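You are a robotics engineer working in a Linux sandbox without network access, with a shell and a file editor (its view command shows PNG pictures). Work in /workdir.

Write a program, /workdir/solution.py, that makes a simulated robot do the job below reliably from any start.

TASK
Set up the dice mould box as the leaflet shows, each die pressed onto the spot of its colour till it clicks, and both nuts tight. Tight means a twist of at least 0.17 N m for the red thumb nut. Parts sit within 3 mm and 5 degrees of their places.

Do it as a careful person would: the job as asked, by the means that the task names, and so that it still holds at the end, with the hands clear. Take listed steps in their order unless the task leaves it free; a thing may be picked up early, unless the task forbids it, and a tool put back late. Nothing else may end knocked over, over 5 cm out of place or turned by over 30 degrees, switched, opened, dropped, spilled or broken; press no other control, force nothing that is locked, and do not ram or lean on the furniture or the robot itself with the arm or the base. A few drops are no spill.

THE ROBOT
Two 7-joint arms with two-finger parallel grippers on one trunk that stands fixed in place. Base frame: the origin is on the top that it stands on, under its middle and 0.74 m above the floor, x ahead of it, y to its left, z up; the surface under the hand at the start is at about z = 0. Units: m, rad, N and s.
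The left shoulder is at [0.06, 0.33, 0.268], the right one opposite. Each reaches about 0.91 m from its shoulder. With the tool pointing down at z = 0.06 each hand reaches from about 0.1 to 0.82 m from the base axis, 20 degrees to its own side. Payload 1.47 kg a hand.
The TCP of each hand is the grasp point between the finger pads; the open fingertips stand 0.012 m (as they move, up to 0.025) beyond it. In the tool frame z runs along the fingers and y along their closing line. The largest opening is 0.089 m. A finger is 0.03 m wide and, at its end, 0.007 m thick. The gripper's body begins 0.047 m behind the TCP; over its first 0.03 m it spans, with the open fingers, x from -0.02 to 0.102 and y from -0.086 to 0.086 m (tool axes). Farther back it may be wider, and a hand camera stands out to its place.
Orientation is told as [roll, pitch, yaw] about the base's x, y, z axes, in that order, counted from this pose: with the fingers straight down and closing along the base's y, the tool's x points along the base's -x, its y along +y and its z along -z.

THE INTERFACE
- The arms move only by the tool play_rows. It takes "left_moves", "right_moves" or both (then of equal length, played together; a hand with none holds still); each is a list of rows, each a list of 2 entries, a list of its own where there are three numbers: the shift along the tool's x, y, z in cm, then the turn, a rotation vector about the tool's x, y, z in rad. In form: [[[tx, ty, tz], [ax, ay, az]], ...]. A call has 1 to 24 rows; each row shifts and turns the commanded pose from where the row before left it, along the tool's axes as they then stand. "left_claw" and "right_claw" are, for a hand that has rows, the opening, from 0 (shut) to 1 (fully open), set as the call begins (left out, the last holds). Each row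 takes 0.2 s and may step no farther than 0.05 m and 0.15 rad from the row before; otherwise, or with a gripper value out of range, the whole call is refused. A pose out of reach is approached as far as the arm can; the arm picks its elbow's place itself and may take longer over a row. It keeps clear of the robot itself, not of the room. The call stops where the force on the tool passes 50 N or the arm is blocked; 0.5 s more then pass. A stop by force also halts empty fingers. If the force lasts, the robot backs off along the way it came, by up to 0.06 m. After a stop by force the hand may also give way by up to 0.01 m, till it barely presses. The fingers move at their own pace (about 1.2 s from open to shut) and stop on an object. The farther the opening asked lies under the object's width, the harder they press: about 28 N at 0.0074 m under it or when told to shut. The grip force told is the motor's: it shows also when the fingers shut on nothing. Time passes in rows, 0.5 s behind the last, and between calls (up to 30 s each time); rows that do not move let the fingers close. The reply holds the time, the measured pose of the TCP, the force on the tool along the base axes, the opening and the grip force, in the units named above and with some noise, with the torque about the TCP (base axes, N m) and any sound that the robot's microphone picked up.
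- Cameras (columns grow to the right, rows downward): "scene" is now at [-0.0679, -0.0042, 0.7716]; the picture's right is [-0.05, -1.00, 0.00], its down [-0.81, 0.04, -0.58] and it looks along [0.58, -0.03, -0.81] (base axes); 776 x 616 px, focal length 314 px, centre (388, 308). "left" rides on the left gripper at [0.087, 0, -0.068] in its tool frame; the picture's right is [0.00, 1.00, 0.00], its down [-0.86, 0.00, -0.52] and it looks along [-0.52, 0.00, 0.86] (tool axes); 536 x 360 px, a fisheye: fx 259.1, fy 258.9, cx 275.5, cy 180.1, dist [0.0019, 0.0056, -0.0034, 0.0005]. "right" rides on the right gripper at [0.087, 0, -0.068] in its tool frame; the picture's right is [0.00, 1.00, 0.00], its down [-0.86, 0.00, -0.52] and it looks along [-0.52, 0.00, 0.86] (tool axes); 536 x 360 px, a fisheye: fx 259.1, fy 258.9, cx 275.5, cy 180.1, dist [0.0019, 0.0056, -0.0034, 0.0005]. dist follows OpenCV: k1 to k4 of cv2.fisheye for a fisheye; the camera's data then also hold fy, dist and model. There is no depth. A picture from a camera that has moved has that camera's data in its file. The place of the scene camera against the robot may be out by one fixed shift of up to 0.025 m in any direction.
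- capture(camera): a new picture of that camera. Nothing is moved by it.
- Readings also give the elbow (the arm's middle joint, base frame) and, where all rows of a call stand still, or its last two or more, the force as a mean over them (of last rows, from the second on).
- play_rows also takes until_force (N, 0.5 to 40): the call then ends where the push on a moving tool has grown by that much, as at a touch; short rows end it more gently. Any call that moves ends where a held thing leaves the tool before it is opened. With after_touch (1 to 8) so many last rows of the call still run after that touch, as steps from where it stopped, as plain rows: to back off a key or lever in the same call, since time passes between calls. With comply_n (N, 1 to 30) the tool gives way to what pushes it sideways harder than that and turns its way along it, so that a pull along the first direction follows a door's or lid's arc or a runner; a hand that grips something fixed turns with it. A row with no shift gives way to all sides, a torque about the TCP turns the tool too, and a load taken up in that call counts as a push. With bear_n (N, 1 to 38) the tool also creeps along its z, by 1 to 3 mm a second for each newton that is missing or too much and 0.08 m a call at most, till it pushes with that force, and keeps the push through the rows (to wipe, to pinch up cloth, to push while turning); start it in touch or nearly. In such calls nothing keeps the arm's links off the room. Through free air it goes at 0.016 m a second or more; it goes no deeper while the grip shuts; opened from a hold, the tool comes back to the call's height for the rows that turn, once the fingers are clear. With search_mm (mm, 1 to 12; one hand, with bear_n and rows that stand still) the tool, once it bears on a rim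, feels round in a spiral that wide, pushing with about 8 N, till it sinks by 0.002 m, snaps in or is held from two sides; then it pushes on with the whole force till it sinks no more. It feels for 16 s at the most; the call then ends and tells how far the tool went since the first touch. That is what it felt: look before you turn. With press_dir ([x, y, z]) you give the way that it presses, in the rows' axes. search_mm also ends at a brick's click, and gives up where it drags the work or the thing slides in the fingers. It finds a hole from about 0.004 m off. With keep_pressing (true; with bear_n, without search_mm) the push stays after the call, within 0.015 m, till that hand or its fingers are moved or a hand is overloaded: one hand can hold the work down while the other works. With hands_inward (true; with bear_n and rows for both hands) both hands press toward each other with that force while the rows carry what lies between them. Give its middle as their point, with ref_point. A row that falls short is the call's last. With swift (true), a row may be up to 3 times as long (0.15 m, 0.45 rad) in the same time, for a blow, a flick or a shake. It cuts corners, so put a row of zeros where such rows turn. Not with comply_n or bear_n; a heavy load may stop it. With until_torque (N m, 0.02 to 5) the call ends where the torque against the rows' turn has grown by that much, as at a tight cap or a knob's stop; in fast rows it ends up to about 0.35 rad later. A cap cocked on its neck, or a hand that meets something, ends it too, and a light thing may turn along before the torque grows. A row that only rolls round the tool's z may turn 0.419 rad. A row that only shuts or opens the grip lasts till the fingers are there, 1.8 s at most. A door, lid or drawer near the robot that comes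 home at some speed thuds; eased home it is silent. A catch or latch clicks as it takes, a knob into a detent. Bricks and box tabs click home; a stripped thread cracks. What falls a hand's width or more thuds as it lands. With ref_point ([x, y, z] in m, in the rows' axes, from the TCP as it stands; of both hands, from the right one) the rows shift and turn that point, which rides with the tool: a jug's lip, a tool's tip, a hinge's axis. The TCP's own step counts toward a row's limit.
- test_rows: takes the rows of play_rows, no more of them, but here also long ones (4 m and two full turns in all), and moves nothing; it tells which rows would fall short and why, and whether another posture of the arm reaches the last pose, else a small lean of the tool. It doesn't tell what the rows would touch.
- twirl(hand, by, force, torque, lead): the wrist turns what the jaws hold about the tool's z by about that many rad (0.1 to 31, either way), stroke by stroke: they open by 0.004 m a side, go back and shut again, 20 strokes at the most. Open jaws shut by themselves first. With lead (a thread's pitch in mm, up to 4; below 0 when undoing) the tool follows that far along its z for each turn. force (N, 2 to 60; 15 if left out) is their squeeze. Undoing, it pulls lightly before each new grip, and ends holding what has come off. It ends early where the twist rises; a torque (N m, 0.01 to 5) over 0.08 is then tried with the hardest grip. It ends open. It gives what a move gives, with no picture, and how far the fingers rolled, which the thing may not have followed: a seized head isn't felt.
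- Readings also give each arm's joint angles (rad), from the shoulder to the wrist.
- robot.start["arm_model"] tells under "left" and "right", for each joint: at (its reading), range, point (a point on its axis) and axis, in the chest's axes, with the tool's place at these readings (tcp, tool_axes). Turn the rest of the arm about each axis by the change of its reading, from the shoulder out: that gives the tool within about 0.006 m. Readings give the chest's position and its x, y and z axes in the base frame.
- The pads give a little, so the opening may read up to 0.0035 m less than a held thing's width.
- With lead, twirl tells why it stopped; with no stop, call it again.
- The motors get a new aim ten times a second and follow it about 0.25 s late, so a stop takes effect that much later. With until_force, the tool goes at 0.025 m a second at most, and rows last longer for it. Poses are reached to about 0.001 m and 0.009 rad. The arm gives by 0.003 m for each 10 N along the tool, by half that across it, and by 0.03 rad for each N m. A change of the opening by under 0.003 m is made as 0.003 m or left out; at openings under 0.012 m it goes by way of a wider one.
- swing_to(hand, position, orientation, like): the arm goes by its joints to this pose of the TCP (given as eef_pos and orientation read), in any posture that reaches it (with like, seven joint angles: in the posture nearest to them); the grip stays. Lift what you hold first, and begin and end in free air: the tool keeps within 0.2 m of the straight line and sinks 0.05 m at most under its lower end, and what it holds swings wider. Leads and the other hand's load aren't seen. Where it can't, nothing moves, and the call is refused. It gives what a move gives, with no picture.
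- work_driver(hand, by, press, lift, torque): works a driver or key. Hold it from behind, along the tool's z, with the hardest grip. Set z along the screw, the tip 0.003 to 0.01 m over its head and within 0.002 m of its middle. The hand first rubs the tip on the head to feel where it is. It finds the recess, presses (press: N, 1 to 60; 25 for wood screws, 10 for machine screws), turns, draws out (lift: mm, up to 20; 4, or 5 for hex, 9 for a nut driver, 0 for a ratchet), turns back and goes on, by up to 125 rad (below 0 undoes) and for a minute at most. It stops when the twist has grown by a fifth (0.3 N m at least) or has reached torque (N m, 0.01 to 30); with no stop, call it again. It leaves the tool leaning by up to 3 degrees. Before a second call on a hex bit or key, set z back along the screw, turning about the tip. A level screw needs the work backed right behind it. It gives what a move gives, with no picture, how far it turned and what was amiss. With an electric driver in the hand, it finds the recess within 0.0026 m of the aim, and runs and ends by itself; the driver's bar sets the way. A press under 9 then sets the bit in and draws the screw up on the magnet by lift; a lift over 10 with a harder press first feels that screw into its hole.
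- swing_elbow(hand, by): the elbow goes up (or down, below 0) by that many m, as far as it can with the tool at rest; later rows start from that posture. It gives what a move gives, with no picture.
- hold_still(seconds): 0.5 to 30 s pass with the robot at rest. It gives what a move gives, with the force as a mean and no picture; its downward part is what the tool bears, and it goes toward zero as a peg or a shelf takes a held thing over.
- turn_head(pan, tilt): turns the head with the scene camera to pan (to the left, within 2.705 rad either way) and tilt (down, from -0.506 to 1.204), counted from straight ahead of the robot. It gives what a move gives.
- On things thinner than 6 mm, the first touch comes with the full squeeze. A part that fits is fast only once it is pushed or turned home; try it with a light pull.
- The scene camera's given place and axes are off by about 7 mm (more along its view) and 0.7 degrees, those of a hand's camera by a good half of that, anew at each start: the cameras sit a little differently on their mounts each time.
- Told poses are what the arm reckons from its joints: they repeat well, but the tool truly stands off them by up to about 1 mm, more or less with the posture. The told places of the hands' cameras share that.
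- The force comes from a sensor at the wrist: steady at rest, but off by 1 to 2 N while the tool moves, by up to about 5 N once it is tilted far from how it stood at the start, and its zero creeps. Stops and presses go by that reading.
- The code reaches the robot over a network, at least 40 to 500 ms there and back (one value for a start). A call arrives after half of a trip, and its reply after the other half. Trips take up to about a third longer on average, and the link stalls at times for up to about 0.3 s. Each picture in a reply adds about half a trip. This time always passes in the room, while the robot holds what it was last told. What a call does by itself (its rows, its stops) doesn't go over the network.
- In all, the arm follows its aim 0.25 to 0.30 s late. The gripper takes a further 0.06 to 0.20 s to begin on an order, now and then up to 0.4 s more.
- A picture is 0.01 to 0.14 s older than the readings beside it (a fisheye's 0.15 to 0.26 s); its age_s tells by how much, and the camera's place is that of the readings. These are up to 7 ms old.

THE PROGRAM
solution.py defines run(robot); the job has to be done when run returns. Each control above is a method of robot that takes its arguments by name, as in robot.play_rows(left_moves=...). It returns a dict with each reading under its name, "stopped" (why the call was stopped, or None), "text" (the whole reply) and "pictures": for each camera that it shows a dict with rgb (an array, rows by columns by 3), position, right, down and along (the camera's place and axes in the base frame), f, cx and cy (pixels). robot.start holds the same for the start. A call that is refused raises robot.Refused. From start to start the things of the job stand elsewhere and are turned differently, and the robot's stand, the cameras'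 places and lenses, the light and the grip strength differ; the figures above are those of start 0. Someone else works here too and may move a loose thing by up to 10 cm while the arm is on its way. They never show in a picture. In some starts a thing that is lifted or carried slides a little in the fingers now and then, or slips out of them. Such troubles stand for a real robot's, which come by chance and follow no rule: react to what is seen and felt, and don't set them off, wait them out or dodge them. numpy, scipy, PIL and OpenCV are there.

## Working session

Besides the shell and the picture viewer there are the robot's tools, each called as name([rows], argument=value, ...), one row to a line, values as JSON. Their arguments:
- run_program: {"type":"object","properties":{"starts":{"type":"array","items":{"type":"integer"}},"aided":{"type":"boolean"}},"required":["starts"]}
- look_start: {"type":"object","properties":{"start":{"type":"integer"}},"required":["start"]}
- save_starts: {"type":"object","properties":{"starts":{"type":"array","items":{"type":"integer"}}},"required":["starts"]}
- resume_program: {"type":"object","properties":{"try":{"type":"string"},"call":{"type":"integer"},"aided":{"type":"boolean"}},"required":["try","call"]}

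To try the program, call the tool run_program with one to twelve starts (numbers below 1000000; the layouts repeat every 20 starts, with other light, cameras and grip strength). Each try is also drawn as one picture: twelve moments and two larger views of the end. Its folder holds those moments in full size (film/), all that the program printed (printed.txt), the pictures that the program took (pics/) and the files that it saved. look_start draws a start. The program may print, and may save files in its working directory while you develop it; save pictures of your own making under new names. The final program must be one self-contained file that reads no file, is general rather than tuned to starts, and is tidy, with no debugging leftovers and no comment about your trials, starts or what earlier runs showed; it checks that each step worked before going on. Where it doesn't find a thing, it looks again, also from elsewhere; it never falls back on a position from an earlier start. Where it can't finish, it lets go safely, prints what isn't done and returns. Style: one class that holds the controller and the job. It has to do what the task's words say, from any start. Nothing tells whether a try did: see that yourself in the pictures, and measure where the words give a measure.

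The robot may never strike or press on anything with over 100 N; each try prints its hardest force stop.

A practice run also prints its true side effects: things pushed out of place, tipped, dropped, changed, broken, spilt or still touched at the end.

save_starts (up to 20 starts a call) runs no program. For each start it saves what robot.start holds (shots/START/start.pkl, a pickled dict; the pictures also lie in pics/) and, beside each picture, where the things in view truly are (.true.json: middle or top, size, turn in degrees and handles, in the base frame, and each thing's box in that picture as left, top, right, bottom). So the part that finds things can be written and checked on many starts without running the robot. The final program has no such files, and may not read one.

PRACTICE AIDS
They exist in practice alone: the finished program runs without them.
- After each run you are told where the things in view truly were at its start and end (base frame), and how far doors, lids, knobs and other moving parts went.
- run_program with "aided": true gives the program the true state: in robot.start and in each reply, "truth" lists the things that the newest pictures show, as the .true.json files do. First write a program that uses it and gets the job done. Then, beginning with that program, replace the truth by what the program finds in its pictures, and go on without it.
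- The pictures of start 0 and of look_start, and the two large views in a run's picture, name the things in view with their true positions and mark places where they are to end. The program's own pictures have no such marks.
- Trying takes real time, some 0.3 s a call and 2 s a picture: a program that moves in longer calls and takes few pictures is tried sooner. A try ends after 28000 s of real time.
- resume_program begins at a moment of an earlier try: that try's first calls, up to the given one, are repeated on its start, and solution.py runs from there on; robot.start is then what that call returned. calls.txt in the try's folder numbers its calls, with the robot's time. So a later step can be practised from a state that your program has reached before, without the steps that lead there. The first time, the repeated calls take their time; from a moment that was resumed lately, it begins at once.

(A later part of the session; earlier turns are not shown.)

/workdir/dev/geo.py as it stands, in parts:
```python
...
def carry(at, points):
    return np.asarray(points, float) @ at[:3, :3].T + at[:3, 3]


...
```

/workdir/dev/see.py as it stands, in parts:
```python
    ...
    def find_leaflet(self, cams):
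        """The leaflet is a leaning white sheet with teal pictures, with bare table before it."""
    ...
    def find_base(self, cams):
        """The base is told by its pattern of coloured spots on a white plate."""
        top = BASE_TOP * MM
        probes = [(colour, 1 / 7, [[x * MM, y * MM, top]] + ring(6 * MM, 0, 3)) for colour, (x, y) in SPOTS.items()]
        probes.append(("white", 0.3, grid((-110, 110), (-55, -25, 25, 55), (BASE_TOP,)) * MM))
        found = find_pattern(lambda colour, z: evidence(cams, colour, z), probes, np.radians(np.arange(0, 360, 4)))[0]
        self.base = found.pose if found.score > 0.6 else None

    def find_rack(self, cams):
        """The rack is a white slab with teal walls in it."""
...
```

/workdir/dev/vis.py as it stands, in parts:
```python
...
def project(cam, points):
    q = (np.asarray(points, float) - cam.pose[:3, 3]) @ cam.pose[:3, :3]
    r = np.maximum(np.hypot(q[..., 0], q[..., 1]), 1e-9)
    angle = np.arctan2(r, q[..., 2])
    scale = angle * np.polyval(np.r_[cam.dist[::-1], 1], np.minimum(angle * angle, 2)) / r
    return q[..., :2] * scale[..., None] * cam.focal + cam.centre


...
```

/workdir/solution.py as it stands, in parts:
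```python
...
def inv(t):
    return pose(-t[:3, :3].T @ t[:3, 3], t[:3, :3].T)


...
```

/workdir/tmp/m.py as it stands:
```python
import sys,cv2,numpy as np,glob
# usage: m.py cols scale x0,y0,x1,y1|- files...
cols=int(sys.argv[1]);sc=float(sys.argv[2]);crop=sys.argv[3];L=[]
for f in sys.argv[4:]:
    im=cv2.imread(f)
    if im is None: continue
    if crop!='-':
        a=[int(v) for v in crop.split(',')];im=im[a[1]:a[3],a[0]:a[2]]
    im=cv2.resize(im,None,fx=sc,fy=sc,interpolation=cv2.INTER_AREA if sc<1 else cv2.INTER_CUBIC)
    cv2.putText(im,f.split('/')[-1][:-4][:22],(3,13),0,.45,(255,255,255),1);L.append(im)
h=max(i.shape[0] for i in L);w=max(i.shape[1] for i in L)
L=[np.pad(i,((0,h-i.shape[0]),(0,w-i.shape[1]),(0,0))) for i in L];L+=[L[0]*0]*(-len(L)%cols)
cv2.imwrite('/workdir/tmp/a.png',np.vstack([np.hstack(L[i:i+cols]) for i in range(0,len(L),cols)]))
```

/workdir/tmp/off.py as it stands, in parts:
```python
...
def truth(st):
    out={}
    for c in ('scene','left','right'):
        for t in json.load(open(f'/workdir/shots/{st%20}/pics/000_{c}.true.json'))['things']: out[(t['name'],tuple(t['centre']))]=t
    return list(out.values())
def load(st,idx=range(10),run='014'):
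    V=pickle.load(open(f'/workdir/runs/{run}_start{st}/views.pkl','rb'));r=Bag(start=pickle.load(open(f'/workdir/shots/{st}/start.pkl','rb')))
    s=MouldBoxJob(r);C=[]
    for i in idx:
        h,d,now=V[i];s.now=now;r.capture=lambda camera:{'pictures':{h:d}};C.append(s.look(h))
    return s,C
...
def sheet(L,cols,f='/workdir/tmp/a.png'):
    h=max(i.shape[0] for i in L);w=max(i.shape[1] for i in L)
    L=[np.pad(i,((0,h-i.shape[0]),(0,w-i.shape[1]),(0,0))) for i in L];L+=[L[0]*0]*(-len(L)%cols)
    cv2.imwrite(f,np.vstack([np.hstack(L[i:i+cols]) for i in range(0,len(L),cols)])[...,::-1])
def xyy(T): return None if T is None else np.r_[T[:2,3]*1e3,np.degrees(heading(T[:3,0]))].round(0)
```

```bash
cd /workdir; cat old/e_assembly.py; cat old/dbg.py; cat runs/012_start0/printed.txt | cut -c1-220 | head -90
```

```text
def posts(s):
    h='left';S=SHAPES['post']
    s.home('right');s.home('left')
    posts=[(.541,.184),(.596,.255),(.364,.166),(.338,.214)]
    for i,(p,(sx,sy)) in enumerate(zip(posts,[(1,1),(-1,1),(1,-1),(-1,-1)])):
        p=np.array(p)
        s.go(h,tool_down([*p,.16],np.pi),opening=.04)
        c=s.look(h);f=s.find_flat(c,S,p,np.pi/2,60);print('post',f.x,f.score);P=f.pose
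        G=s.best(h,[P@tool_down([0,0,.055],k*np.pi/2) for k in range(4)]);g=inv(P)@G
        s.go(h,pose([0,0,.04])@G)
        s.move(h,P@g);s.grip(h,0);s.say('grip',h)
        hold=inv(g);hold[:3,3]=(inv(s.tool(h))@P)[:3,3]*[1,0,1]
        if s.shift(h,[0,0,.1]):s.say('lift',h)
        seat=s.base@pose([sx*.075,sy*.045,BASE_TOP])
        T=s.best(h,[seat@flat_pose(0,0,k*np.pi/2)@inv(hold) for k in range(4)])
        s.go(h,pose([0,0,.085])@T);s.move(h,pose([0,0,.003])@T);s.trim(h,pose([0,0,.003])@T)
        s.shift(h,[0,0,-.013],step=.002,until_force=4);s.say('down',h)
        if s.tool(h)[2,3]>T[2,3]-.004:
            s.play(h,[s.arms[h].aim]*2,bear_n=10,search_mm=3);s.say('search',h);print(s.now['text'][-400:])
        s.grip(h,.03);s.shift(h,[0,0,.09])
def walls(s):
    h='left'
    for i,(k,p,L,seat) in enumerate([('long wall',(.489,.274),.069,flat_pose(0,.045,0,BASE_TOP)),('long wall',(.433,.275),.069,flat_pose(0,-.045,0,BASE_TOP)),
             ('short wall',(.492,.409),.039,flat_pose(.075,0,np.pi/2,BASE_TOP)),('short wall',(.436,.41),.039,flat_pose(-.075,0,np.pi/2,BASE_TOP))]):
        top=solid('teal',box(-L/MM,L/MM,-2,2,49.8,50))
        P=flat_pose(*p,np.radians(89),.005)
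        G=s.best(h,[P@tool_down([0,0,.05],k*np.pi) for k in range(2)]);g=inv(P)@G
        s.go(h,pose([0,0,.1])@G@pose([L-.092,0,0]),opening=.03)
        s.shift(h,[0,0,-.025])
        c=s.look(h);f=s.fit_near([c],[top],P,[.003,.003,.001,1e-5,1e-5,.05]);print('wall',f.x*1e3,f.score);s.show(f'w{i}',c,[top],f.pose);P=f.pose
        s.move(h,pose([0,0,.04])@P@g);s.move(h,P@g);s.trim(h,P@g);s.grip(h,0);s.say('grip',h)
        hold=inv(g);hold[:3,3]=(inv(s.tool(h))@P)[:3,3]*[1,0,1]
        if s.shift(h,[0,0,.1]):s.say('lift',h)
        T=s.best(h,[s.base@seat@flat_pose(0,0,k*np.pi)@inv(hold) for k in range(2)])
        s.go(h,pose([0,0,.09])@T);s.move(h,pose([0,0,.054])@T);s.trim(h,pose([0,0,.054])@T);print('target',T[:3,3]*1e3)
        c=s.look(h);f=s.fit_near([c],list(SPOT_SHAPES.values()),s.base,[.002,.002,1e-5,1e-5,1e-5,.02]);print('base',f.x*1e3,f.score);s.show(f'x{i}',c,[top],s.tool(h)@hold)
        s.shift(h,[0,0,-.012],step=.002,until_force=4);s.say('down',h)
        if s.tool(h)[2,3]>T[2,3]+.045:
            s.play(h,[s.arms[h].aim]*2,bear_n=8,search_mm=3);s.say('search',h)
        if s.tool(h)[2,3]<T[2,3]+.046:
            s.shift(h,[0,0,T[2,3]-s.tool(h)[2,3]-.003],step=.005,until_force=6);s.say('slide',h)
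        s.grip(h,.012);s.shift(h,[0,0,.09])
        c=s.look(h);s.show(f'y{i}',c)
    s.home(h)
def frame(s):
    h='right';S=SHAPES['frame'];p=np.array([.435,-.3])
    s.go(h,tool_down([*p,.2],np.pi),opening=.04)
    c=s.look(h);f=s.find_flat(c,S,p,np.pi,80);print('frame',f.x,f.score);P=f.pose;s.show('f0',c,[S],P)
    G=s.best(h,[P@tool_down([0,y,.0265],k*np.pi) for k in range(2) for y in (-.04675,.04675)]);g=inv(P)@G
    s.go(h,pose([0,0,.1])@G)
    c=s.look(h);f=s.fit_near([c],[S],P,[.003,.003,1e-5,1e-5,1e-5,.05]);print('frame',f.x*1e3,f.score);P=f.pose;s.show('f1',c,[S],P)
    s.move(h,P@g);s.trim(h,P@g);s.grip(h,0);s.say('grip',h)
    hold=inv(s.tool(h))@P
    if s.shift(h,[0,0,.1]):s.say('lift',h)
    s.grip(h,0);s.say('lifted',h)
    c=s.look(h);f=s.fit_near([c],[S],s.tool(h)@hold,[.003,.003,.001,.05,.05,.05]);print('inhand',f.x*1e3,f.score);s.show('f2',c,[S],f.pose)
    hold=inv(s.tool(h))@f.pose
    T=s.best(h,[s.base@flat_pose(0,0,k*np.pi,.064)@inv(hold) for k in range(2)])
    s.go(h,pose([0,0,.04])@T);s.move(h,pose([0,0,.028])@T);s.trim(h,pose([0,0,.028])@T);print('target',T[:3,3]*1e3)
    c=s.look(h);f=s.fit_near([c],list(SPOT_SHAPES.values()),s.base,[.002,.002,1e-5,1e-5,1e-5,.02]);print('base',f.x*1e3,f.score);s.show('f3',c,[S],s.tool(h)@hold)
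    s.shift(h,[0,0,-.031],step=.003,until_force=4);s.say('down',h)
    if s.tool(h)[2,3]>T[2,3]+.018:
        s.play(h,[s.arms[h].aim]*2,bear_n=8,search_mm=3);s.say('search',h)
        s.shift(h,[0,0,T[2,3]-s.tool(h)[2,3]-.003],step=.005,until_force=6);s.say('slide',h)
    s.grip(h,.03);s.shift(h,[0,0,.09]);c=s.look(h);s.show('f4',c);s.home(h)
def nuts(s):
    h='left';S=SHAPES['nut']
    for i,(p,sx) in enumerate([((.54,.43),1),((.32,.30),-1)]):
        p=np.array(p)
        s.go(h,tool_down([*p,.14],np.pi),opening=.04)
        c=s.look(h);b=min([b for b in blobs(c,'red',.008) if b.area>3e-4],key=lambda b:norm(b.middle[:2]-p))
        f=s.find_flat(c,S,b.middle,.1);print('nut',f.x,f.score);P=f.pose
        G=tool_down([*P[:2,3],.027],np.pi)
        s.move(h,pose([0,0,.04])@G);c=s.look(h);f=s.fit_near([c],[S],P,[.003,.003,1e-5,1e-5,1e-5,1e-5]);print('nut',f.x*1e3,f.score);P=f.pose;s.show(f'n{i}',c,[S],P)
        G=tool_down([*P[:2,3],.027],np.pi);s.move(h,G);s.trim(h,G);s.grip(h,0);s.say('grip',h)
        if s.shift(h,[0,0,.12]):s.say('lift',h)
        T=tool_down(carry(s.base,[sx*.104,0,.074+.027]),np.pi)
        s.go(h,pose([0,0,.04])@T);s.move(h,pose([0,0,.018])@T);s.trim(h,pose([0,0,.018])@T);print('target',T[:3,3]*1e3)
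        c=s.look(h);s.show(f'o{i}',c)
        s.shift(h,[0,0,-.02],step=.002,until_force=3);s.say('down',h)
        s.play(h,[s.arms[h].aim]*2,bear_n=4);s.say('bear',h)
        for j in range(4):
            s.now=s.robot.twirl(hand=h,by=12.5,force=15,torque=.22,lead=1.0);s.say('twirl',h);print(s.now['text'][-350:])
            s.arms[h].aim=s.tool(h)
            if s.now['stopped']:break
        s.grip(h,.04);s.shift(h,[0,0,.06]);c=s.look(h);s.show(f'r{i}',c)
    s.home(h)
def run(robot):
    s=X(robot)
    posts(s);print('---');walls(s);print('---');frame(s);print('---');nuts(s)
import pickle
np.set_printoptions(precision=2,suppress=True,linewidth=200)
CAL0={'left':np.array([-3.22,1.81,-2.08,-4.96,-0.71,-0.11,-4.23])*1e-3,'right':np.array([-3.05,-4.88,5.47,-1.21,6.52,-2.89,-1.53])*1e-3}
class X(Ctl):
    def __init__(s,robot):
        super().__init__(robot)
        for h in HANDS: s.arms[h].eye=CAL0[h]
        s.base=flat_pose(.52575,.00941,np.radians(-149.755))@pose([0,-.001,0])
    def go(s,h,T,**k):
        q=s.posture(h,T); assert q is not None,T
        r=s.play(h,s.sweep(h,s.arms[h].aim,s.joints(h),T,q),**k)
        if r: print('STOP',r)
    def home(s,h):
        T=tool_down([.35,.53 if h=='left' else -.53,.25],(np.pi+.6) if h=='left' else (np.pi-.6)); s.swing(h,T,s.posture(h,T))
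    def best(s,h,Ts):
        o=[(abs(q[6]),i) for i,T in enumerate(Ts) for q in [s.posture(h,T)] if q is not None]
        return Ts[min(o)[1]]
    def say(s,tag,h):
        n=s.now;extra={k:v for k,v in n.items() if k not in ('text','pictures','truth','time_s','stopped') and not k.startswith(('left_','right_','chest','head')) and 'allow' not in k and not k.startswith('stopped in')}
        print(f"{tag} t={n['time_s']} p={s.tool(h)[:3,3]*1e3} F={s.force(h)} M={n[h+'_ft_torque']} w={s.width(h)*1e3:.1f} g={n[h+'_gripper_force']} stop={(n['stopped'] or '')[8:75]} {extra}")
    def show(s,name,cam,shapes=(),T=None):
        im=(cv2.resize(cam.rgb**.8,None,fx=2,fy=2,interpolation=cv2.INTER_CUBIC).clip(0,1)*255).astype('uint8')
        for sh in shapes:
            P=carry(T,sh.points);a,b,t=outline(cam,P,sh.pieces,3.)
            for p in project(cam,P[a]+t*(P[b]-P[a]))*2+.5: cv2.circle(im,(int(round(p[0])),int(round(p[1]))),1,(0,255,255),-1)
        cv2.imwrite(name+'.png',im[...,::-1])
post [ 0.54  0.18 -0.05] 0.7933352957646246
grip t=14.2 p=[539.9 183.5  55.3] F=[-0.16 -0.04  0.12] M=[-0.01, -0.02, -0.01] w=20.2 g=27.7 stop= {}
astray [0.2  0.42 2.48]
down t=23.3 p=[483.3 -66.   62.2] F=[-0.4  0.   0.6] M=[0.02, -0.01, 0.01] w=20.2 g=27.5 stop=in row 9 (left hand): the force on the tool changed by as much as w {}
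post [0.6  0.25 1.37] 0.718119744884293
grip t=32.2 p=[595.1 253.9  56.2] F=[-0.14 -0.05  0.16] M=[0.0, -0.03, 0.0] w=20.2 g=27.8 stop= {}
astray [-1.16 -0.42  1.7 ]
astray [ 1.29  0.02 -1.72]
astray [0.52 0.47 3.42]
down t=43.1 p=[612.7   9.5  63.2] F=[-0.1 -0.1  0.6] M=[-0.02, -0.04, 0.01] w=20.2 g=27.8 stop=in row 9 (left hand): the force on the tool changed by as much as w {}
post [0.36 0.17 1.38] 0.6883927893434741
grip t=52.3 p=[362.7 165.8  54.2] F=[-0.12 -0.07  0.15] M=[0.0, 0.0, 0.01] w=20.2 g=27.6 stop= {}
down t=60.9 p=[438.   11.7  61. ] F=[ 0.1 -0.1  0.2] M=[0.01, -0.01, 0.01] w=20.2 g=28.1 stop=in row 9 (left hand): the force on the tool changed by as much as w {}
post [0.34 0.21 0.46] 0.6799163715456119
grip t=71.5 p=[335.8 214.9  54.4] F=[-0.14 -0.11 -0.08] M=[-0.03, 0.0, 0.0] w=20.2 g=28.1 stop= {}
astray [-0.16  0.45  3.04]
down t=82.6 p=[567.3  87.3  61.3] F=[-0.3  0.3  0.4] M=[-0.01, -0.02, -0.01] w=20.2 g=28.0 stop=in row 9 (left hand): the force on the tool changed by as much as w {}
---
wall [ 0.55  0.94 -0.84 -0.    0.   -4.26] 0.6642388690549575
grip t=94.2 p=[488.6 274.5  54.7] F=[-0.06  0.07 -0.01] M=[0.01, 0.01, 0.0] w=4.0 g=25.5 stop= {}
target [547.87 -28.62  64.64]
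base [-0.11 -0.1   0.   -0.   -0.   -1.11] 0.9644877438238477
down t=104.2 p=[547.6 -28.9 106.5] F=[ 0.   0.1 -0.2] M=[-0.01, -0.01, 0.0] w=4.0 g=25.6 stop= {}
astray [ 0.43 -0.98  5.22]
slide t=107.4 p=[548.3 -29.6  67. ] F=[-0.1  0.2  0.2] M=[-0.03, 0.04, -0.01] w=4.0 g=25.5 stop=in row 12 (left hand): the force on the tool changed by as much as  {}
astray [-0.9  1.2 -1.4]
wall [ 0.72  0.99 -0.48 -0.    0.   -3.35] 0.5022664541184094
grip t=123.1 p=[432.2 275.4  54.1] F=[0.31 0.16 0.03] M=[0.02, 0.01, -0.03] w=4.0 g=25.3 stop= {}
target [502.78  49.27  63.69]
base [-0.07 -0.04  0.   -0.   -0.    1.48] 0.9779134073743739
down t=134.7 p=[502.8  49.  105.4] F=[ 0.1  0.3 -0.2] M=[-0.05, 0.01, 0.0] w=4.0 g=25.4 stop= {}
astray [-0.16 -0.82  2.96]
slide t=137.8 p=[502.5  48.6  63.1] F=[0.1 0.1 0.4] M=[-0.03, 0.01, 0.0] w=4.0 g=25.8 stop=in row 12 (left hand): the force on the tool changed by as much as  {}
wall [  0.1    0.64  -0.3   -0.    -0.   -15.34] 0.4489286071669729
astray [-2.03  1.13 -0.13]
grip t=151.3 p=[491.2 408.2  55.2] F=[0.07 0.03 0.05] M=[0.0, 0.0, 0.0] w=4.0 g=25.5 stop= {}
astray [-0.94 -1.7  -1.7 ]
target [460.04 -26.8   64.6 ]
base [ 0.33  0.   -0.   -0.   -0.    0.15] 0.8208940586509146
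down t=164.6 p=[460.  -26.7 106.7] F=[0.  0.  0.2] M=[-0.01, 0.01, 0.0] w=4.0 g=25.6 stop= {}
astray [ 0.6  -0.34  9.1 ]
slide t=167.6 p=[460.3 -27.6  70.1] F=[-0.1  0.4  0.8] M=[-0.07, 0.02, -0.01] w=4.0 g=25.3 stop=in row 12 (left hand): the force on the tool changed by as much as  {}
astray [0.02 0.39 2.5 ]
wall [ 1.41  1.44 -0.61 -0.   -0.   -9.02] 0.5728551020932895
grip t=180.0 p=[434.1 411.7  55.1] F=[0.27 0.03 0.08] M=[-0.01, -0.01, 0.02] w=4.0 g=25.8 stop= {}
astray [-0.21 -0.15 -2.11]
target [590.21  47.75  64.81]
base [ 0.1   0.41  0.   -0.   -0.    0.6 ] 0.8230994691191247
down t=191.0 p=[590.3  47.7 106.7] F=[ 0.  -0.1 -0.3] M=[0.0, -0.01, 0.0] w=4.0 g=25.5 stop= {}
astray [ 0.63 -0.72  2.5 ]
slide t=194.0 p=[590.8  47.   64. ] F=[ 0.  -0.2  2.4] M=[0.01, 0.04, 0.0] w=4.0 g=24.9 stop= {}
---
frame [ 0.43 -0.3   1.54] 0.7433107557602648
frame [ 0.03 -0.41  0.   -0.    0.   -2.74] 0.8424820201692931
grip t=211.7 p=[ 388.  -298.2   26.1] F=[-0.38 -0.04  0.25] M=[-0.1, -0.06, -0.02] w=18.0 g=27.4 stop= {}
lifted t=214.1 p=[ 387.9 -298.3  126.5] F=[-0.13 -0.14 -1.  ] M=[0.02, 0.03, 0.0] w=18.0 g=27.9 stop= {}
inhand [ 0.1  -0.3   0.01  1.96  3.09  5.06] 0.8808396486033888
target [501.55  50.9   89.99]
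base [-0.07  0.25  0.   -0.   -0.    1.1 ] 0.7553384029250888
astray [ 1.13 -0.54  7.01]
down t=224.4 p=[501.8  51.3  93.9] F=[-0.3 -0.1 -0.2] M=[-0.01, -0.1, -0.01] w=18.0 g=27.7 stop=in row 12 (right hand): the force on the tool changed by as much as {}
---
nut [0.54 0.43 0.04] 0.7529370831149657
nut [ 0.15 -0.27  0.    0.    0.   -0.  ] 0.6051426576596405
grip t=240.6 p=[539.3 424.6  27.1] F=[0.17 0.04 0.32] M=[-0.03, 0.04, 0.0] w=25.2 g=27.8 stop= {}
target [435.4  -42.11 101.  ]
astray [-0.85  0.47  9.66]
down t=252.2 p=[434.8 -42.  106.9] F=[ 0.1 -0.1  0.5] M=[0.02, 0.03, -0.01] w=25.2 g=28.2 stop=in row 9 (left hand): the force on the tool changed by as much as w {}
bear t=253.2 p=[434.8 -42.  106.9] F=[-0.79  1.04  3.23] M=[0.05, 0.09, -0.01] w=25.2 g=28.1 stop= {}
twirl t=294.1 p=[435.7 -42.4 105.4] F=[0.17 0.24 0.41] M=[-0.06, 0.02, 0.0] w=38.2 g=0.0 stop= {'fingers rolled': 12.497, 'strokes': 5}
0.04, -0.01, 0.0]
right_grip_width: 0.0302
right_gripper_force: 0.1
right_joint angles: [-0.581, -0.41, -0.017, 2.377, -0.009, 1.175, 0.005]
right_elbow: [0.0018, -0.2931, 0.558]
chest position: [0.0001, -0.0001, 0.2679]
chest axes: [[1.0, 0.0, 0.0], [0.0, 1.0, 0.0], [0.0, 0.0, 1.0]]
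head pan, tilt: [-0.045, 0.946]
fingers rolled: 12.497
strokes: 5
twirl t=344.6 p=[435.9 -42.5 102.8] F=[0.07 0.41 0.17] M=[-0.05, 0.02, 0.0] w=38.2 g=0.1 stop= {'fingers rolled': 12.497, 'strokes': 5}
0.03, -0.01, 0.0]
right_grip_width: 0.0302
right_gripper_force: 0.1
right_joint angles: [-0.581, -0.41, -0.017, 2.377, -0.009, 1.175, 0.005]
right_elbow: [0.0018, -0.2931, 0.558]
chest position: [0.0001, -0.0001, 0.2679]
chest axes: [[1.0, 0.0, 0.0], [0.0, 1.0, 0.0], [0.0, 0.0, 1.0]]
head pan, tilt: [-0.045, 0.946]
fingers rolled: 12.497
```

```bash
cd /workdir; cut -c1-200 runs/010_start0/printed.txt | head -40; echo; cut -c1-230 runs/011_start0/printed.txt | head -48; grep -n "def dice" -A48 runs/011_start0/solution.py | cut -c1-220
```

```text
post [-0.77  0.32 -0.    0.    0.    4.72] 0.772220738170798
at t=11.6 p=[363.7 165.3  57.2] F=[-0.1 -0.1  0. ] M=[0.01, -0.02, 0.0] w=40.3 g=0.1 stop=None {}
grip t=13.0 p=[363.6 165.1  57. ] F=[-0.13 -0.04  0.19] M=[0.02, 0.02, 0.0] w=20.2 g=28.3 stop=None {}
ingrip [-0.58  0.93 -0.    0.   -0.    3.35] 0.25944350826082235
hold [-0.76  0.45 57.  ]
lift t=14.7 p=[363.3 165.  157.2] F=[-0.1  0.  -0.5] M=[0.0, -0.02, 0.0] w=20.2 g=27.4 stop=None {}
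STOP stopped in row 10 (left hand): the held thing left the tool; the commanded pose is now the measured one
target [483.98 -67.09  71.1 ]
hover t=21.6 p=[484.2 -67.2  73.9] F=[0.  0.  0.3] M=[-0.01, -0.01, -0.01] w=0.0 g=20.7 stop=None {}
base [ 0.14  0.35  0.   -0.   -0.   -1.49] 0.9581447438763587
down t=24.1 p=[483.5 -66.6  61.8] F=[-0.3 -0.2  0.4] M=[0.03, -0.04, -0.01] w=0.0 g=20.6 stop=None {}
open t=25.4 p=[483.3 -66.7  61.8] F=[-0.19 -0.11  0.2 ] M=[0.03, 0.0, -0.01] w=29.9 g=0.0 stop=None {}
post [-0.68 -0.61 -0.   -0.    0.   -2.64] 0.7244467536538262
at t=31.0 p=[540.2 184.5  56.9] F=[ 0.  -0.2  0.2] M=[0.02, -0.02, 0.0] w=40.0 g=0.0 stop=None {}
grip t=32.3 p=[540.1 184.4  56.7] F=[-0.06 -0.01  0.19] M=[0.0, -0.02, 0.0] w=20.2 g=28.2 stop=None {}
ingrip [ 0.77 -0.46 -0.   -0.   -0.   23.74] 0.3138452892298092
hold [-0.03  0.39 56.7 ]
lift t=34.0 p=[539.6 184.4 157. ] F=[ 0.   0.1 -0.5] M=[-0.01, -0.01, 0.0] w=20.2 g=27.9 stop=None {}
target [612.56   8.91  70.8 ]
hover t=41.0 p=[612.2   8.8  74.1] F=[-0.1  0.  -0.5] M=[0.0, -0.02, 0.0] w=20.2 g=28.0 stop=None {}
base [ 0.4   0.24  0.   -0.   -0.   -0.93] 0.7583284378098517
down t=43.7 p=[612.9   9.1  63.7] F=[0.9 0.5 0.7] M=[0.04, -0.03, 0.02] w=20.2 g=28.1 stop=stopped in row 9 (left hand): the force on the tool changed by as much as was asked; the commanded pose now l
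open t=44.8 p=[612.    9.   63.6] F=[ 0.19 -0.03  0.24] M=[0.02, -0.03, 0.0] w=30.2 g=0.0 stop=None {}
post [-0.42  0.79 -0.    0.    0.   -6.58] 0.7774284133691305
at t=50.6 p=[335.6 213.2  57.3] F=[0.  0.  0.1] M=[-0.01, 0.0, 0.01] w=40.3 g=0.0 stop=None {}
grip t=52.1 p=[335.5 213.2  57.4] F=[-0.15  0.05  0.15] M=[0.0, -0.03, 0.01] w=20.2 g=27.9 stop=None {}
ingrip [ -1.95   0.1   -0.     0.    -0.   -11.29] 0.3188747085821876
hold [-0.34 -0.49 57.4 ]
lift t=53.7 p=[334.9 213.5 153.7] F=[-0.4 -0.2  0.1] M=[0.03, -0.05, 0.0] w=0.0 g=21.3 stop=stopped in row 5 (left hand): the held thing left the tool; the commanded pose is now the measured one {'sto
target [436.45  11.28  71.5 ]
hover t=60.4 p=[436.   11.4  74.1] F=[-0.1  0.   0. ] M=[0.01, -0.01, 0.01] w=0.0 g=21.3 stop=None {}
base [ 0.16  0.15 -0.   -0.   -0.   -0.38] 0.9476736644922338
down t=62.9 p=[436.6  11.6  62.1] F=[ 0.  -0.2  0. ] M=[0.03, -0.01, 0.01] w=0.0 g=21.3 stop=None {}
open t=64.3 p=[436.5  11.6  62. ] F=[-0.03 -0.13  0.04] M=[0.03, 0.01, 0.01] w=29.9 g=0.1 stop=None {}
post [ 0.42 -0.65 -0.    0.    0.   -3.81] 0.764524516690332
at t=70.0 p=[595.7 253.6  57. ] F=[-0.1 -0.3  0. ] M=[0.04, -0.03, 0.01] w=40.0 g=0.1 stop=None {}
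grip t=71.3 p=[596.  254.7  56.9] F=[-0.09  0.03 -0.07] M=[0.02, -0.04, 0.0] w=20.2 g=28.0 stop=None {}
ingrip [ 0.29  0.35 -0.    0.    0.    8.54] 0.3401041938479874
hold [ 0.64  0.01 56.9 ]
lift t=73.0 p=[596.2 254.3 157.7] F=[-0.1 -0.3 -0.5] M=[0.06, -0.01, -0.01] w=20.2 g=28.1 stop=None {}

green 0.755544067100548 [ 0.66 -0.37  0.9   0.96]
at t=16.5 p=[ 651.6 -381.8   24.7] F=[-0.8 -0.3  2.6] M=[0.01, -0.02, -0.01] w=35.3 g=0.0 stop=None {}
grip t=17.9 p=[ 651.9 -381.4   25.3] F=[-0.89  0.29  3.24] M=[0.02, 0.02, 0.0] w=18.0 g=28.1 stop=None {}
inA [ -0.08   0.42  -0.33  10.49   9.19 -48.79] 0.4616819257066062
offer t=22.4 p=[ 469.6 -199.9   99.2] F=[ 0.  -0.3 -0.3] M=[0.07, 0.0, -0.03] w=18.0 g=27.7 stop=None {}
near t=27.4 p=[ 470.2 -141.   153.6] F=[-0.1  0.3  0.2] M=[-0.05, -0.02, 0.04] w=33.8 g=0.1 stop=None {}
fromB [ -0.87  -0.06   0.88   3.4   -2.37 -20.69] 0.5146756617068595
atB t=28.9 p=[ 471.2 -164.2  122.7] F=[0.1 0.2 0.3] M=[-0.02, 0.0, 0.03] w=33.8 g=0.2 stop=None {}
gripB t=30.3 p=[ 471.3 -163.7  122.6] F=[-0.04  0.54  0.35] M=[-0.03, 0.04, 0.09] w=21.6 g=28.1 stop=None {}
   A t=30.3 p=[ 470.1 -200.3   99.5] F=[-0.15 -0.83 -0.17] M=[0.14, -0.08, -0.06] w=18.0 g=28.2 stop=None {}
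openA t=31.4 p=[ 470.5 -163.8  121.9] F=[-0.03  0.32  0.32] M=[0.03, -0.03, 0.05] w=21.6 g=28.3 stop=None {}
inB [ 0.09  0.34 -0.47  5.38 -7.63 58.38] 0.3360246412459807
target [492.64 -29.33  55.07]
hover [  1.14  -0.24  -0.76  -3.88 -10.53 -21.66] 0.12183263170834925
down t=45.7 p=[493.6 -29.6  61.4] F=[-0.1  0.3  0.4] M=[0.01, -0.02, 0.01] w=21.6 g=27.7 stop=stopped in row 5 (left hand): the force on the tool changed by as much as was asked; the commanded pose now lies on the row's line, as f
bear8 t=46.9 p=[493.6 -29.6  57. ] F=[0.19 0.42 2.79] M=[0.09, 0.02, 0.01] w=21.6 g=27.9 stop=None {}
bear15 t=48.0 p=[494.  -29.4  55.8] F=[-2.86  3.44 12.48] M=[0.17, 0.2, 0.0] w=21.6 g=27.6 stop=None {'heard': 'snap'}
bear25 t=49.2 p=[494.2 -29.5  55.7] F=[-8.37  8.38 23.66] M=[0.27, 0.18, 0.02] w=21.6 g=28.1 stop=None {}
bear36 t=50.3 p=[494.7 -29.2  50.7] F=[-11.44  11.38  29.66] M=[0.21, 0.18, 0.01] w=21.6 g=28.3 stop=None {}
open t=52.3 p=[494.2 -28.8  50.6] F=[-0.11  0.14  0.25] M=[0.02, -0.01, 0.0] w=28.1 g=0.0 stop=None {}
yellow 0.8057917785971846 [ 0.53 -0.23  4.6   0.79]
at t=65.5 p=[ 529.4 -211.8   24.7] F=[-1.4 -0.5  3.8] M=[-0.07, 0.03, -0.03] w=34.9 g=0.0 stop=None {}
grip t=67.1 p=[ 529.2 -211.3   25.2] F=[-1.39 -0.42  4.71] M=[-0.04, 0.08, 0.0] w=17.6 g=27.3 stop=None {}
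inA [ -1.45  -0.18   0.56 -12.32  11.84   1.57] 0.7237804593584728
offer t=76.3 p=[ 469.2 -200.2  100.7] F=[ 0.1 -0.1 -0.1] M=[0.04, 0.02, -0.02] w=17.6 g=28.1 stop=None {}
near t=79.1 p=[ 467.3 -134.2  139.2] F=[-0.4  0.1  0.3] M=[-0.01, -0.06, 0.09] w=33.8 g=0.2 stop=None {}
fromB [ 0.75 -0.82  0.57 19.17 -1.03  7.96] 0.4799356524141324
atB t=80.6 p=[ 468.7 -158.   110.9] F=[-1.9  3.3  6.8] M=[-0.23, -0.1, -0.04] w=34.6 g=1.5 stop=None {}
gripB t=82.0 p=[ 468.2 -161.1  115.6] F=[-2.25  1.81  9.8 ] M=[-0.08, -0.02, 0.07] w=16.9 g=28.2 stop=None {}
   A t=82.0 p=[ 469.5 -199.6   96.9] F=[ 2.05 -1.97 -9.69] M=[-0.34, 0.03, -0.13] w=17.6 g=27.9 stop=None {}
openA t=83.1 p=[ 470.7 -159.1  114.3] F=[-1.08  1.65 10.44] M=[-0.19, -0.21, 0.11] w=16.9 g=28.1 stop=None {}
inB [ 0.04  1.41 -0.14 17.5  -2.6  31.07] 0.3325238349566816
target [520.62 -12.66  55.26]
hover [  0.73   1.1    0.82   4.08 -21.16  26.94] 0.1870221892342265
down t=99.2 p=[520.8 -13.   53.4] F=[-0.2 -0.8 -7.5] M=[-0.06, -0.01, 0.01] w=16.9 g=28.1 stop=None {}
bear8 t=100.3 p=[521.2 -13.5  52. ] F=[-0.23 -2.25 -3.92] M=[0.16, 0.16, -0.01] w=16.9 g=28.1 stop=None {}
bear15 t=101.5 p=[521.4 -13.8  51.5] F=[-4.17  0.25  3.63] M=[0.17, 0.17, -0.03] w=16.9 g=28.0 stop=None {}
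bear25 t=102.6 p=[521.6 -13.8  51.5] F=[-9.34  3.41 13.48] M=[0.19, 0.19, 0.0] w=16.9 g=27.6 stop=None {}
bear36 t=103.8 p=[521.5 -13.8  51.3] F=[-14.3    6.73  24.19] M=[0.22, 0.25, 0.03] w=16.9 g=28.1 stop=None {}
open t=106.2 p=[520.4 -12.4  51.6] F=[-0.39  0.02 -1.92] M=[0.01, -0.01, -0.01] w=28.4 g=0.0 stop=None {}
orange 0.9120542746862204 [ 0.61 -0.34  1.65  1.53]
at t=119.6 p=[ 614.2 -359.3   24.6] F=[-0.3 -0.3  1. ] M=[0.0, 0.0, 0.01] w=34.9 g=0.2 stop=stopped in row 4 (right hand): the force on the tool changed by as much as was asked; the commanded pose now lies on the row's line, as fa
grip t=121.0 p=[ 613.9 -359.2   25.3] F=[-1.12 -0.18  1.91] M=[0.04, 0.04, 0.0] w=17.6 g=28.3 stop=None {}
inA [ 0.23 -0.04 -0.94 14.09 -3.89 -9.92] 0.6412717038424083
offer t=125.7 p=[ 469.6 -201.4  100.8] F=[-0.3 -0.1 -0.2] M=[0.05, -0.02, -0.06] w=17.6 g=28.0 stop=None {}
near t=128.4 p=[ 470.1 -139.4  137.5] F=[0.2 0.5 0.2] M=[-0.06, 0.01, 0.01] w=34.6 g=0.1 stop=None {}
fromB [ 0.08  0.3   0.07  0.02 -3.58 -1.78] 0.5042210499836273
atB t=130.0 p=[ 470.5 -161.8  108.4] F=[0.1 2.  3.1] M=[0.13, -0.05, 0.09] w=41.8 g=11.6 stop=None {}
```

```bash
cd /workdir; export OMP_NUM_THREADS=1 OPENBLAS_NUM_THREADS=1; cat > tmp/t8.py <<'E'
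exec(open('tmp/off.py').read())
for st in [0,2,3,5,7,11,14,16,18,19]:
    s,C=load(st,range(10));s.find_leaflet(C);s.find_base(C);s.find_rack(C)
    print(st,xyy(s.rack),[(t['name'][:1],*(carry(inv(s.rack),t['centre'])*1e3).round().astype(int).tolist()) for t in truth(st) if 'wall' in t['name']])
E
timeout 300 python tmp/t8.py; python tmp/m.py 3 0.5 - runs/012_start0/{w0,w2,x0,x2,y3,o0}.png
```

```text
0 [465. 320.  88.] [('l', -46, 30, 30), ('l', -45, -26, 30), ('s', 89, 32, 30), ('s', 90, -24, 30)]
2 [475. 240.  88.] [('l', -47, 28, 30), ('l', -46, -28, 30), ('s', 88, 31, 30), ('s', 89, -25, 30)]
3 [490. 205.  90.] [('l', -54, 31, 30), ('l', -55, -25, 30), ('s', 81, 29, 30), ('s', 80, -27, 30)]
5 [540. 235.  92.] [('l', -43, 27, 30), ('l', -45, -29, 30), ('s', 92, 22, 30), ('s', 90, -34, 30)]
7 [495. 295.  96.] [('l', -48, 27, 30), ('l', -50, -29, 30), ('s', 86, 24, 30), ('s', 85, -32, 30)]
11 [480. 195.  90.] [('l', -45, 28, 30), ('l', -45, -28, 30), ('s', 90, 28, 30), ('s', 90, -28, 30)]
14 [485. 400.  92.] [('l', -49, 35, 30), ('l', -51, -21, 30), ('s', 86, 30, 30), ('s', 84, -26, 30)]
16 [480. 250.  92.] [('l', -49, 30, 30), ('l', -51, -26, 30), ('s', 86, 25, 30), ('s', 84, -31, 30)]
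18 [660. 455.  38.] [('l', -49, 31, 30), ('l', -49, -25, 30), ('s', 86, 32, 30), ('s', 86, -24, 30)]
19 [420. 185.  70.] [('l', -44, 31, 30), ('l', -46, -25, 30), ('s', 91, 26, 30), ('s', 89, -30, 30)]
```

View /workdir/tmp/a.png

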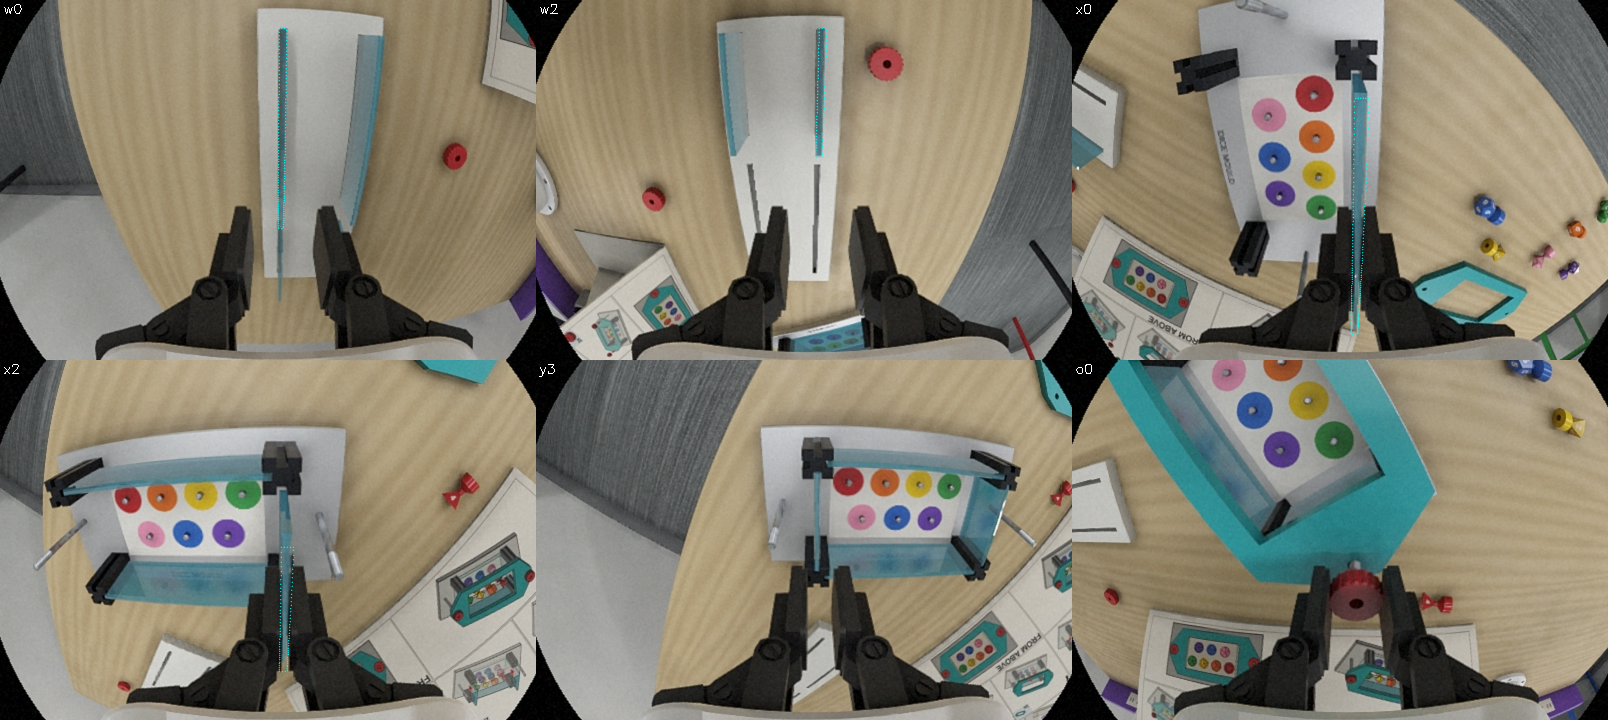

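```bash
cd /workdir; export OMP_NUM_THREADS=1 OPENBLAS_NUM_THREADS=1; cat > tmp/t9.py <<'E'
exec(open('tmp/off.py').read())
L=[]
for st in [3,5,14,18]:
    s,C=load(st,range(5));s.find_leaflet(C)
    W=[t['centre'] for t in truth(st) if 'wall' in t['name']]
    for c in C[:3]:
        p=project(c,np.mean(W,0)).astype(int)
        rgb=np.pad(c.rgb,((100,100),(100,100),(0,0)))[p[1]+40:p[1]+160,p[0]:p[0]+200]
        if rgb.shape[:2]!=(120,200): continue
        R,G,B=np.moveaxis(cv2.blur(rgb,(2,2)),-1,0)
        m=((G-R)/(G+R+.02)*5+.5).clip(0,1)
        L.append(cv2.resize((np.vstack([rgb,np.dstack([m,m,m*(m<.6)])]).clip(0,1)*255).astype('uint8'),None,fx=1.9,fy=1.9,interpolation=cv2.INTER_NEAREST))
sheet(L[:8],4)
E
timeout 300 python tmp/t9.py
```

```text
(no output)
```

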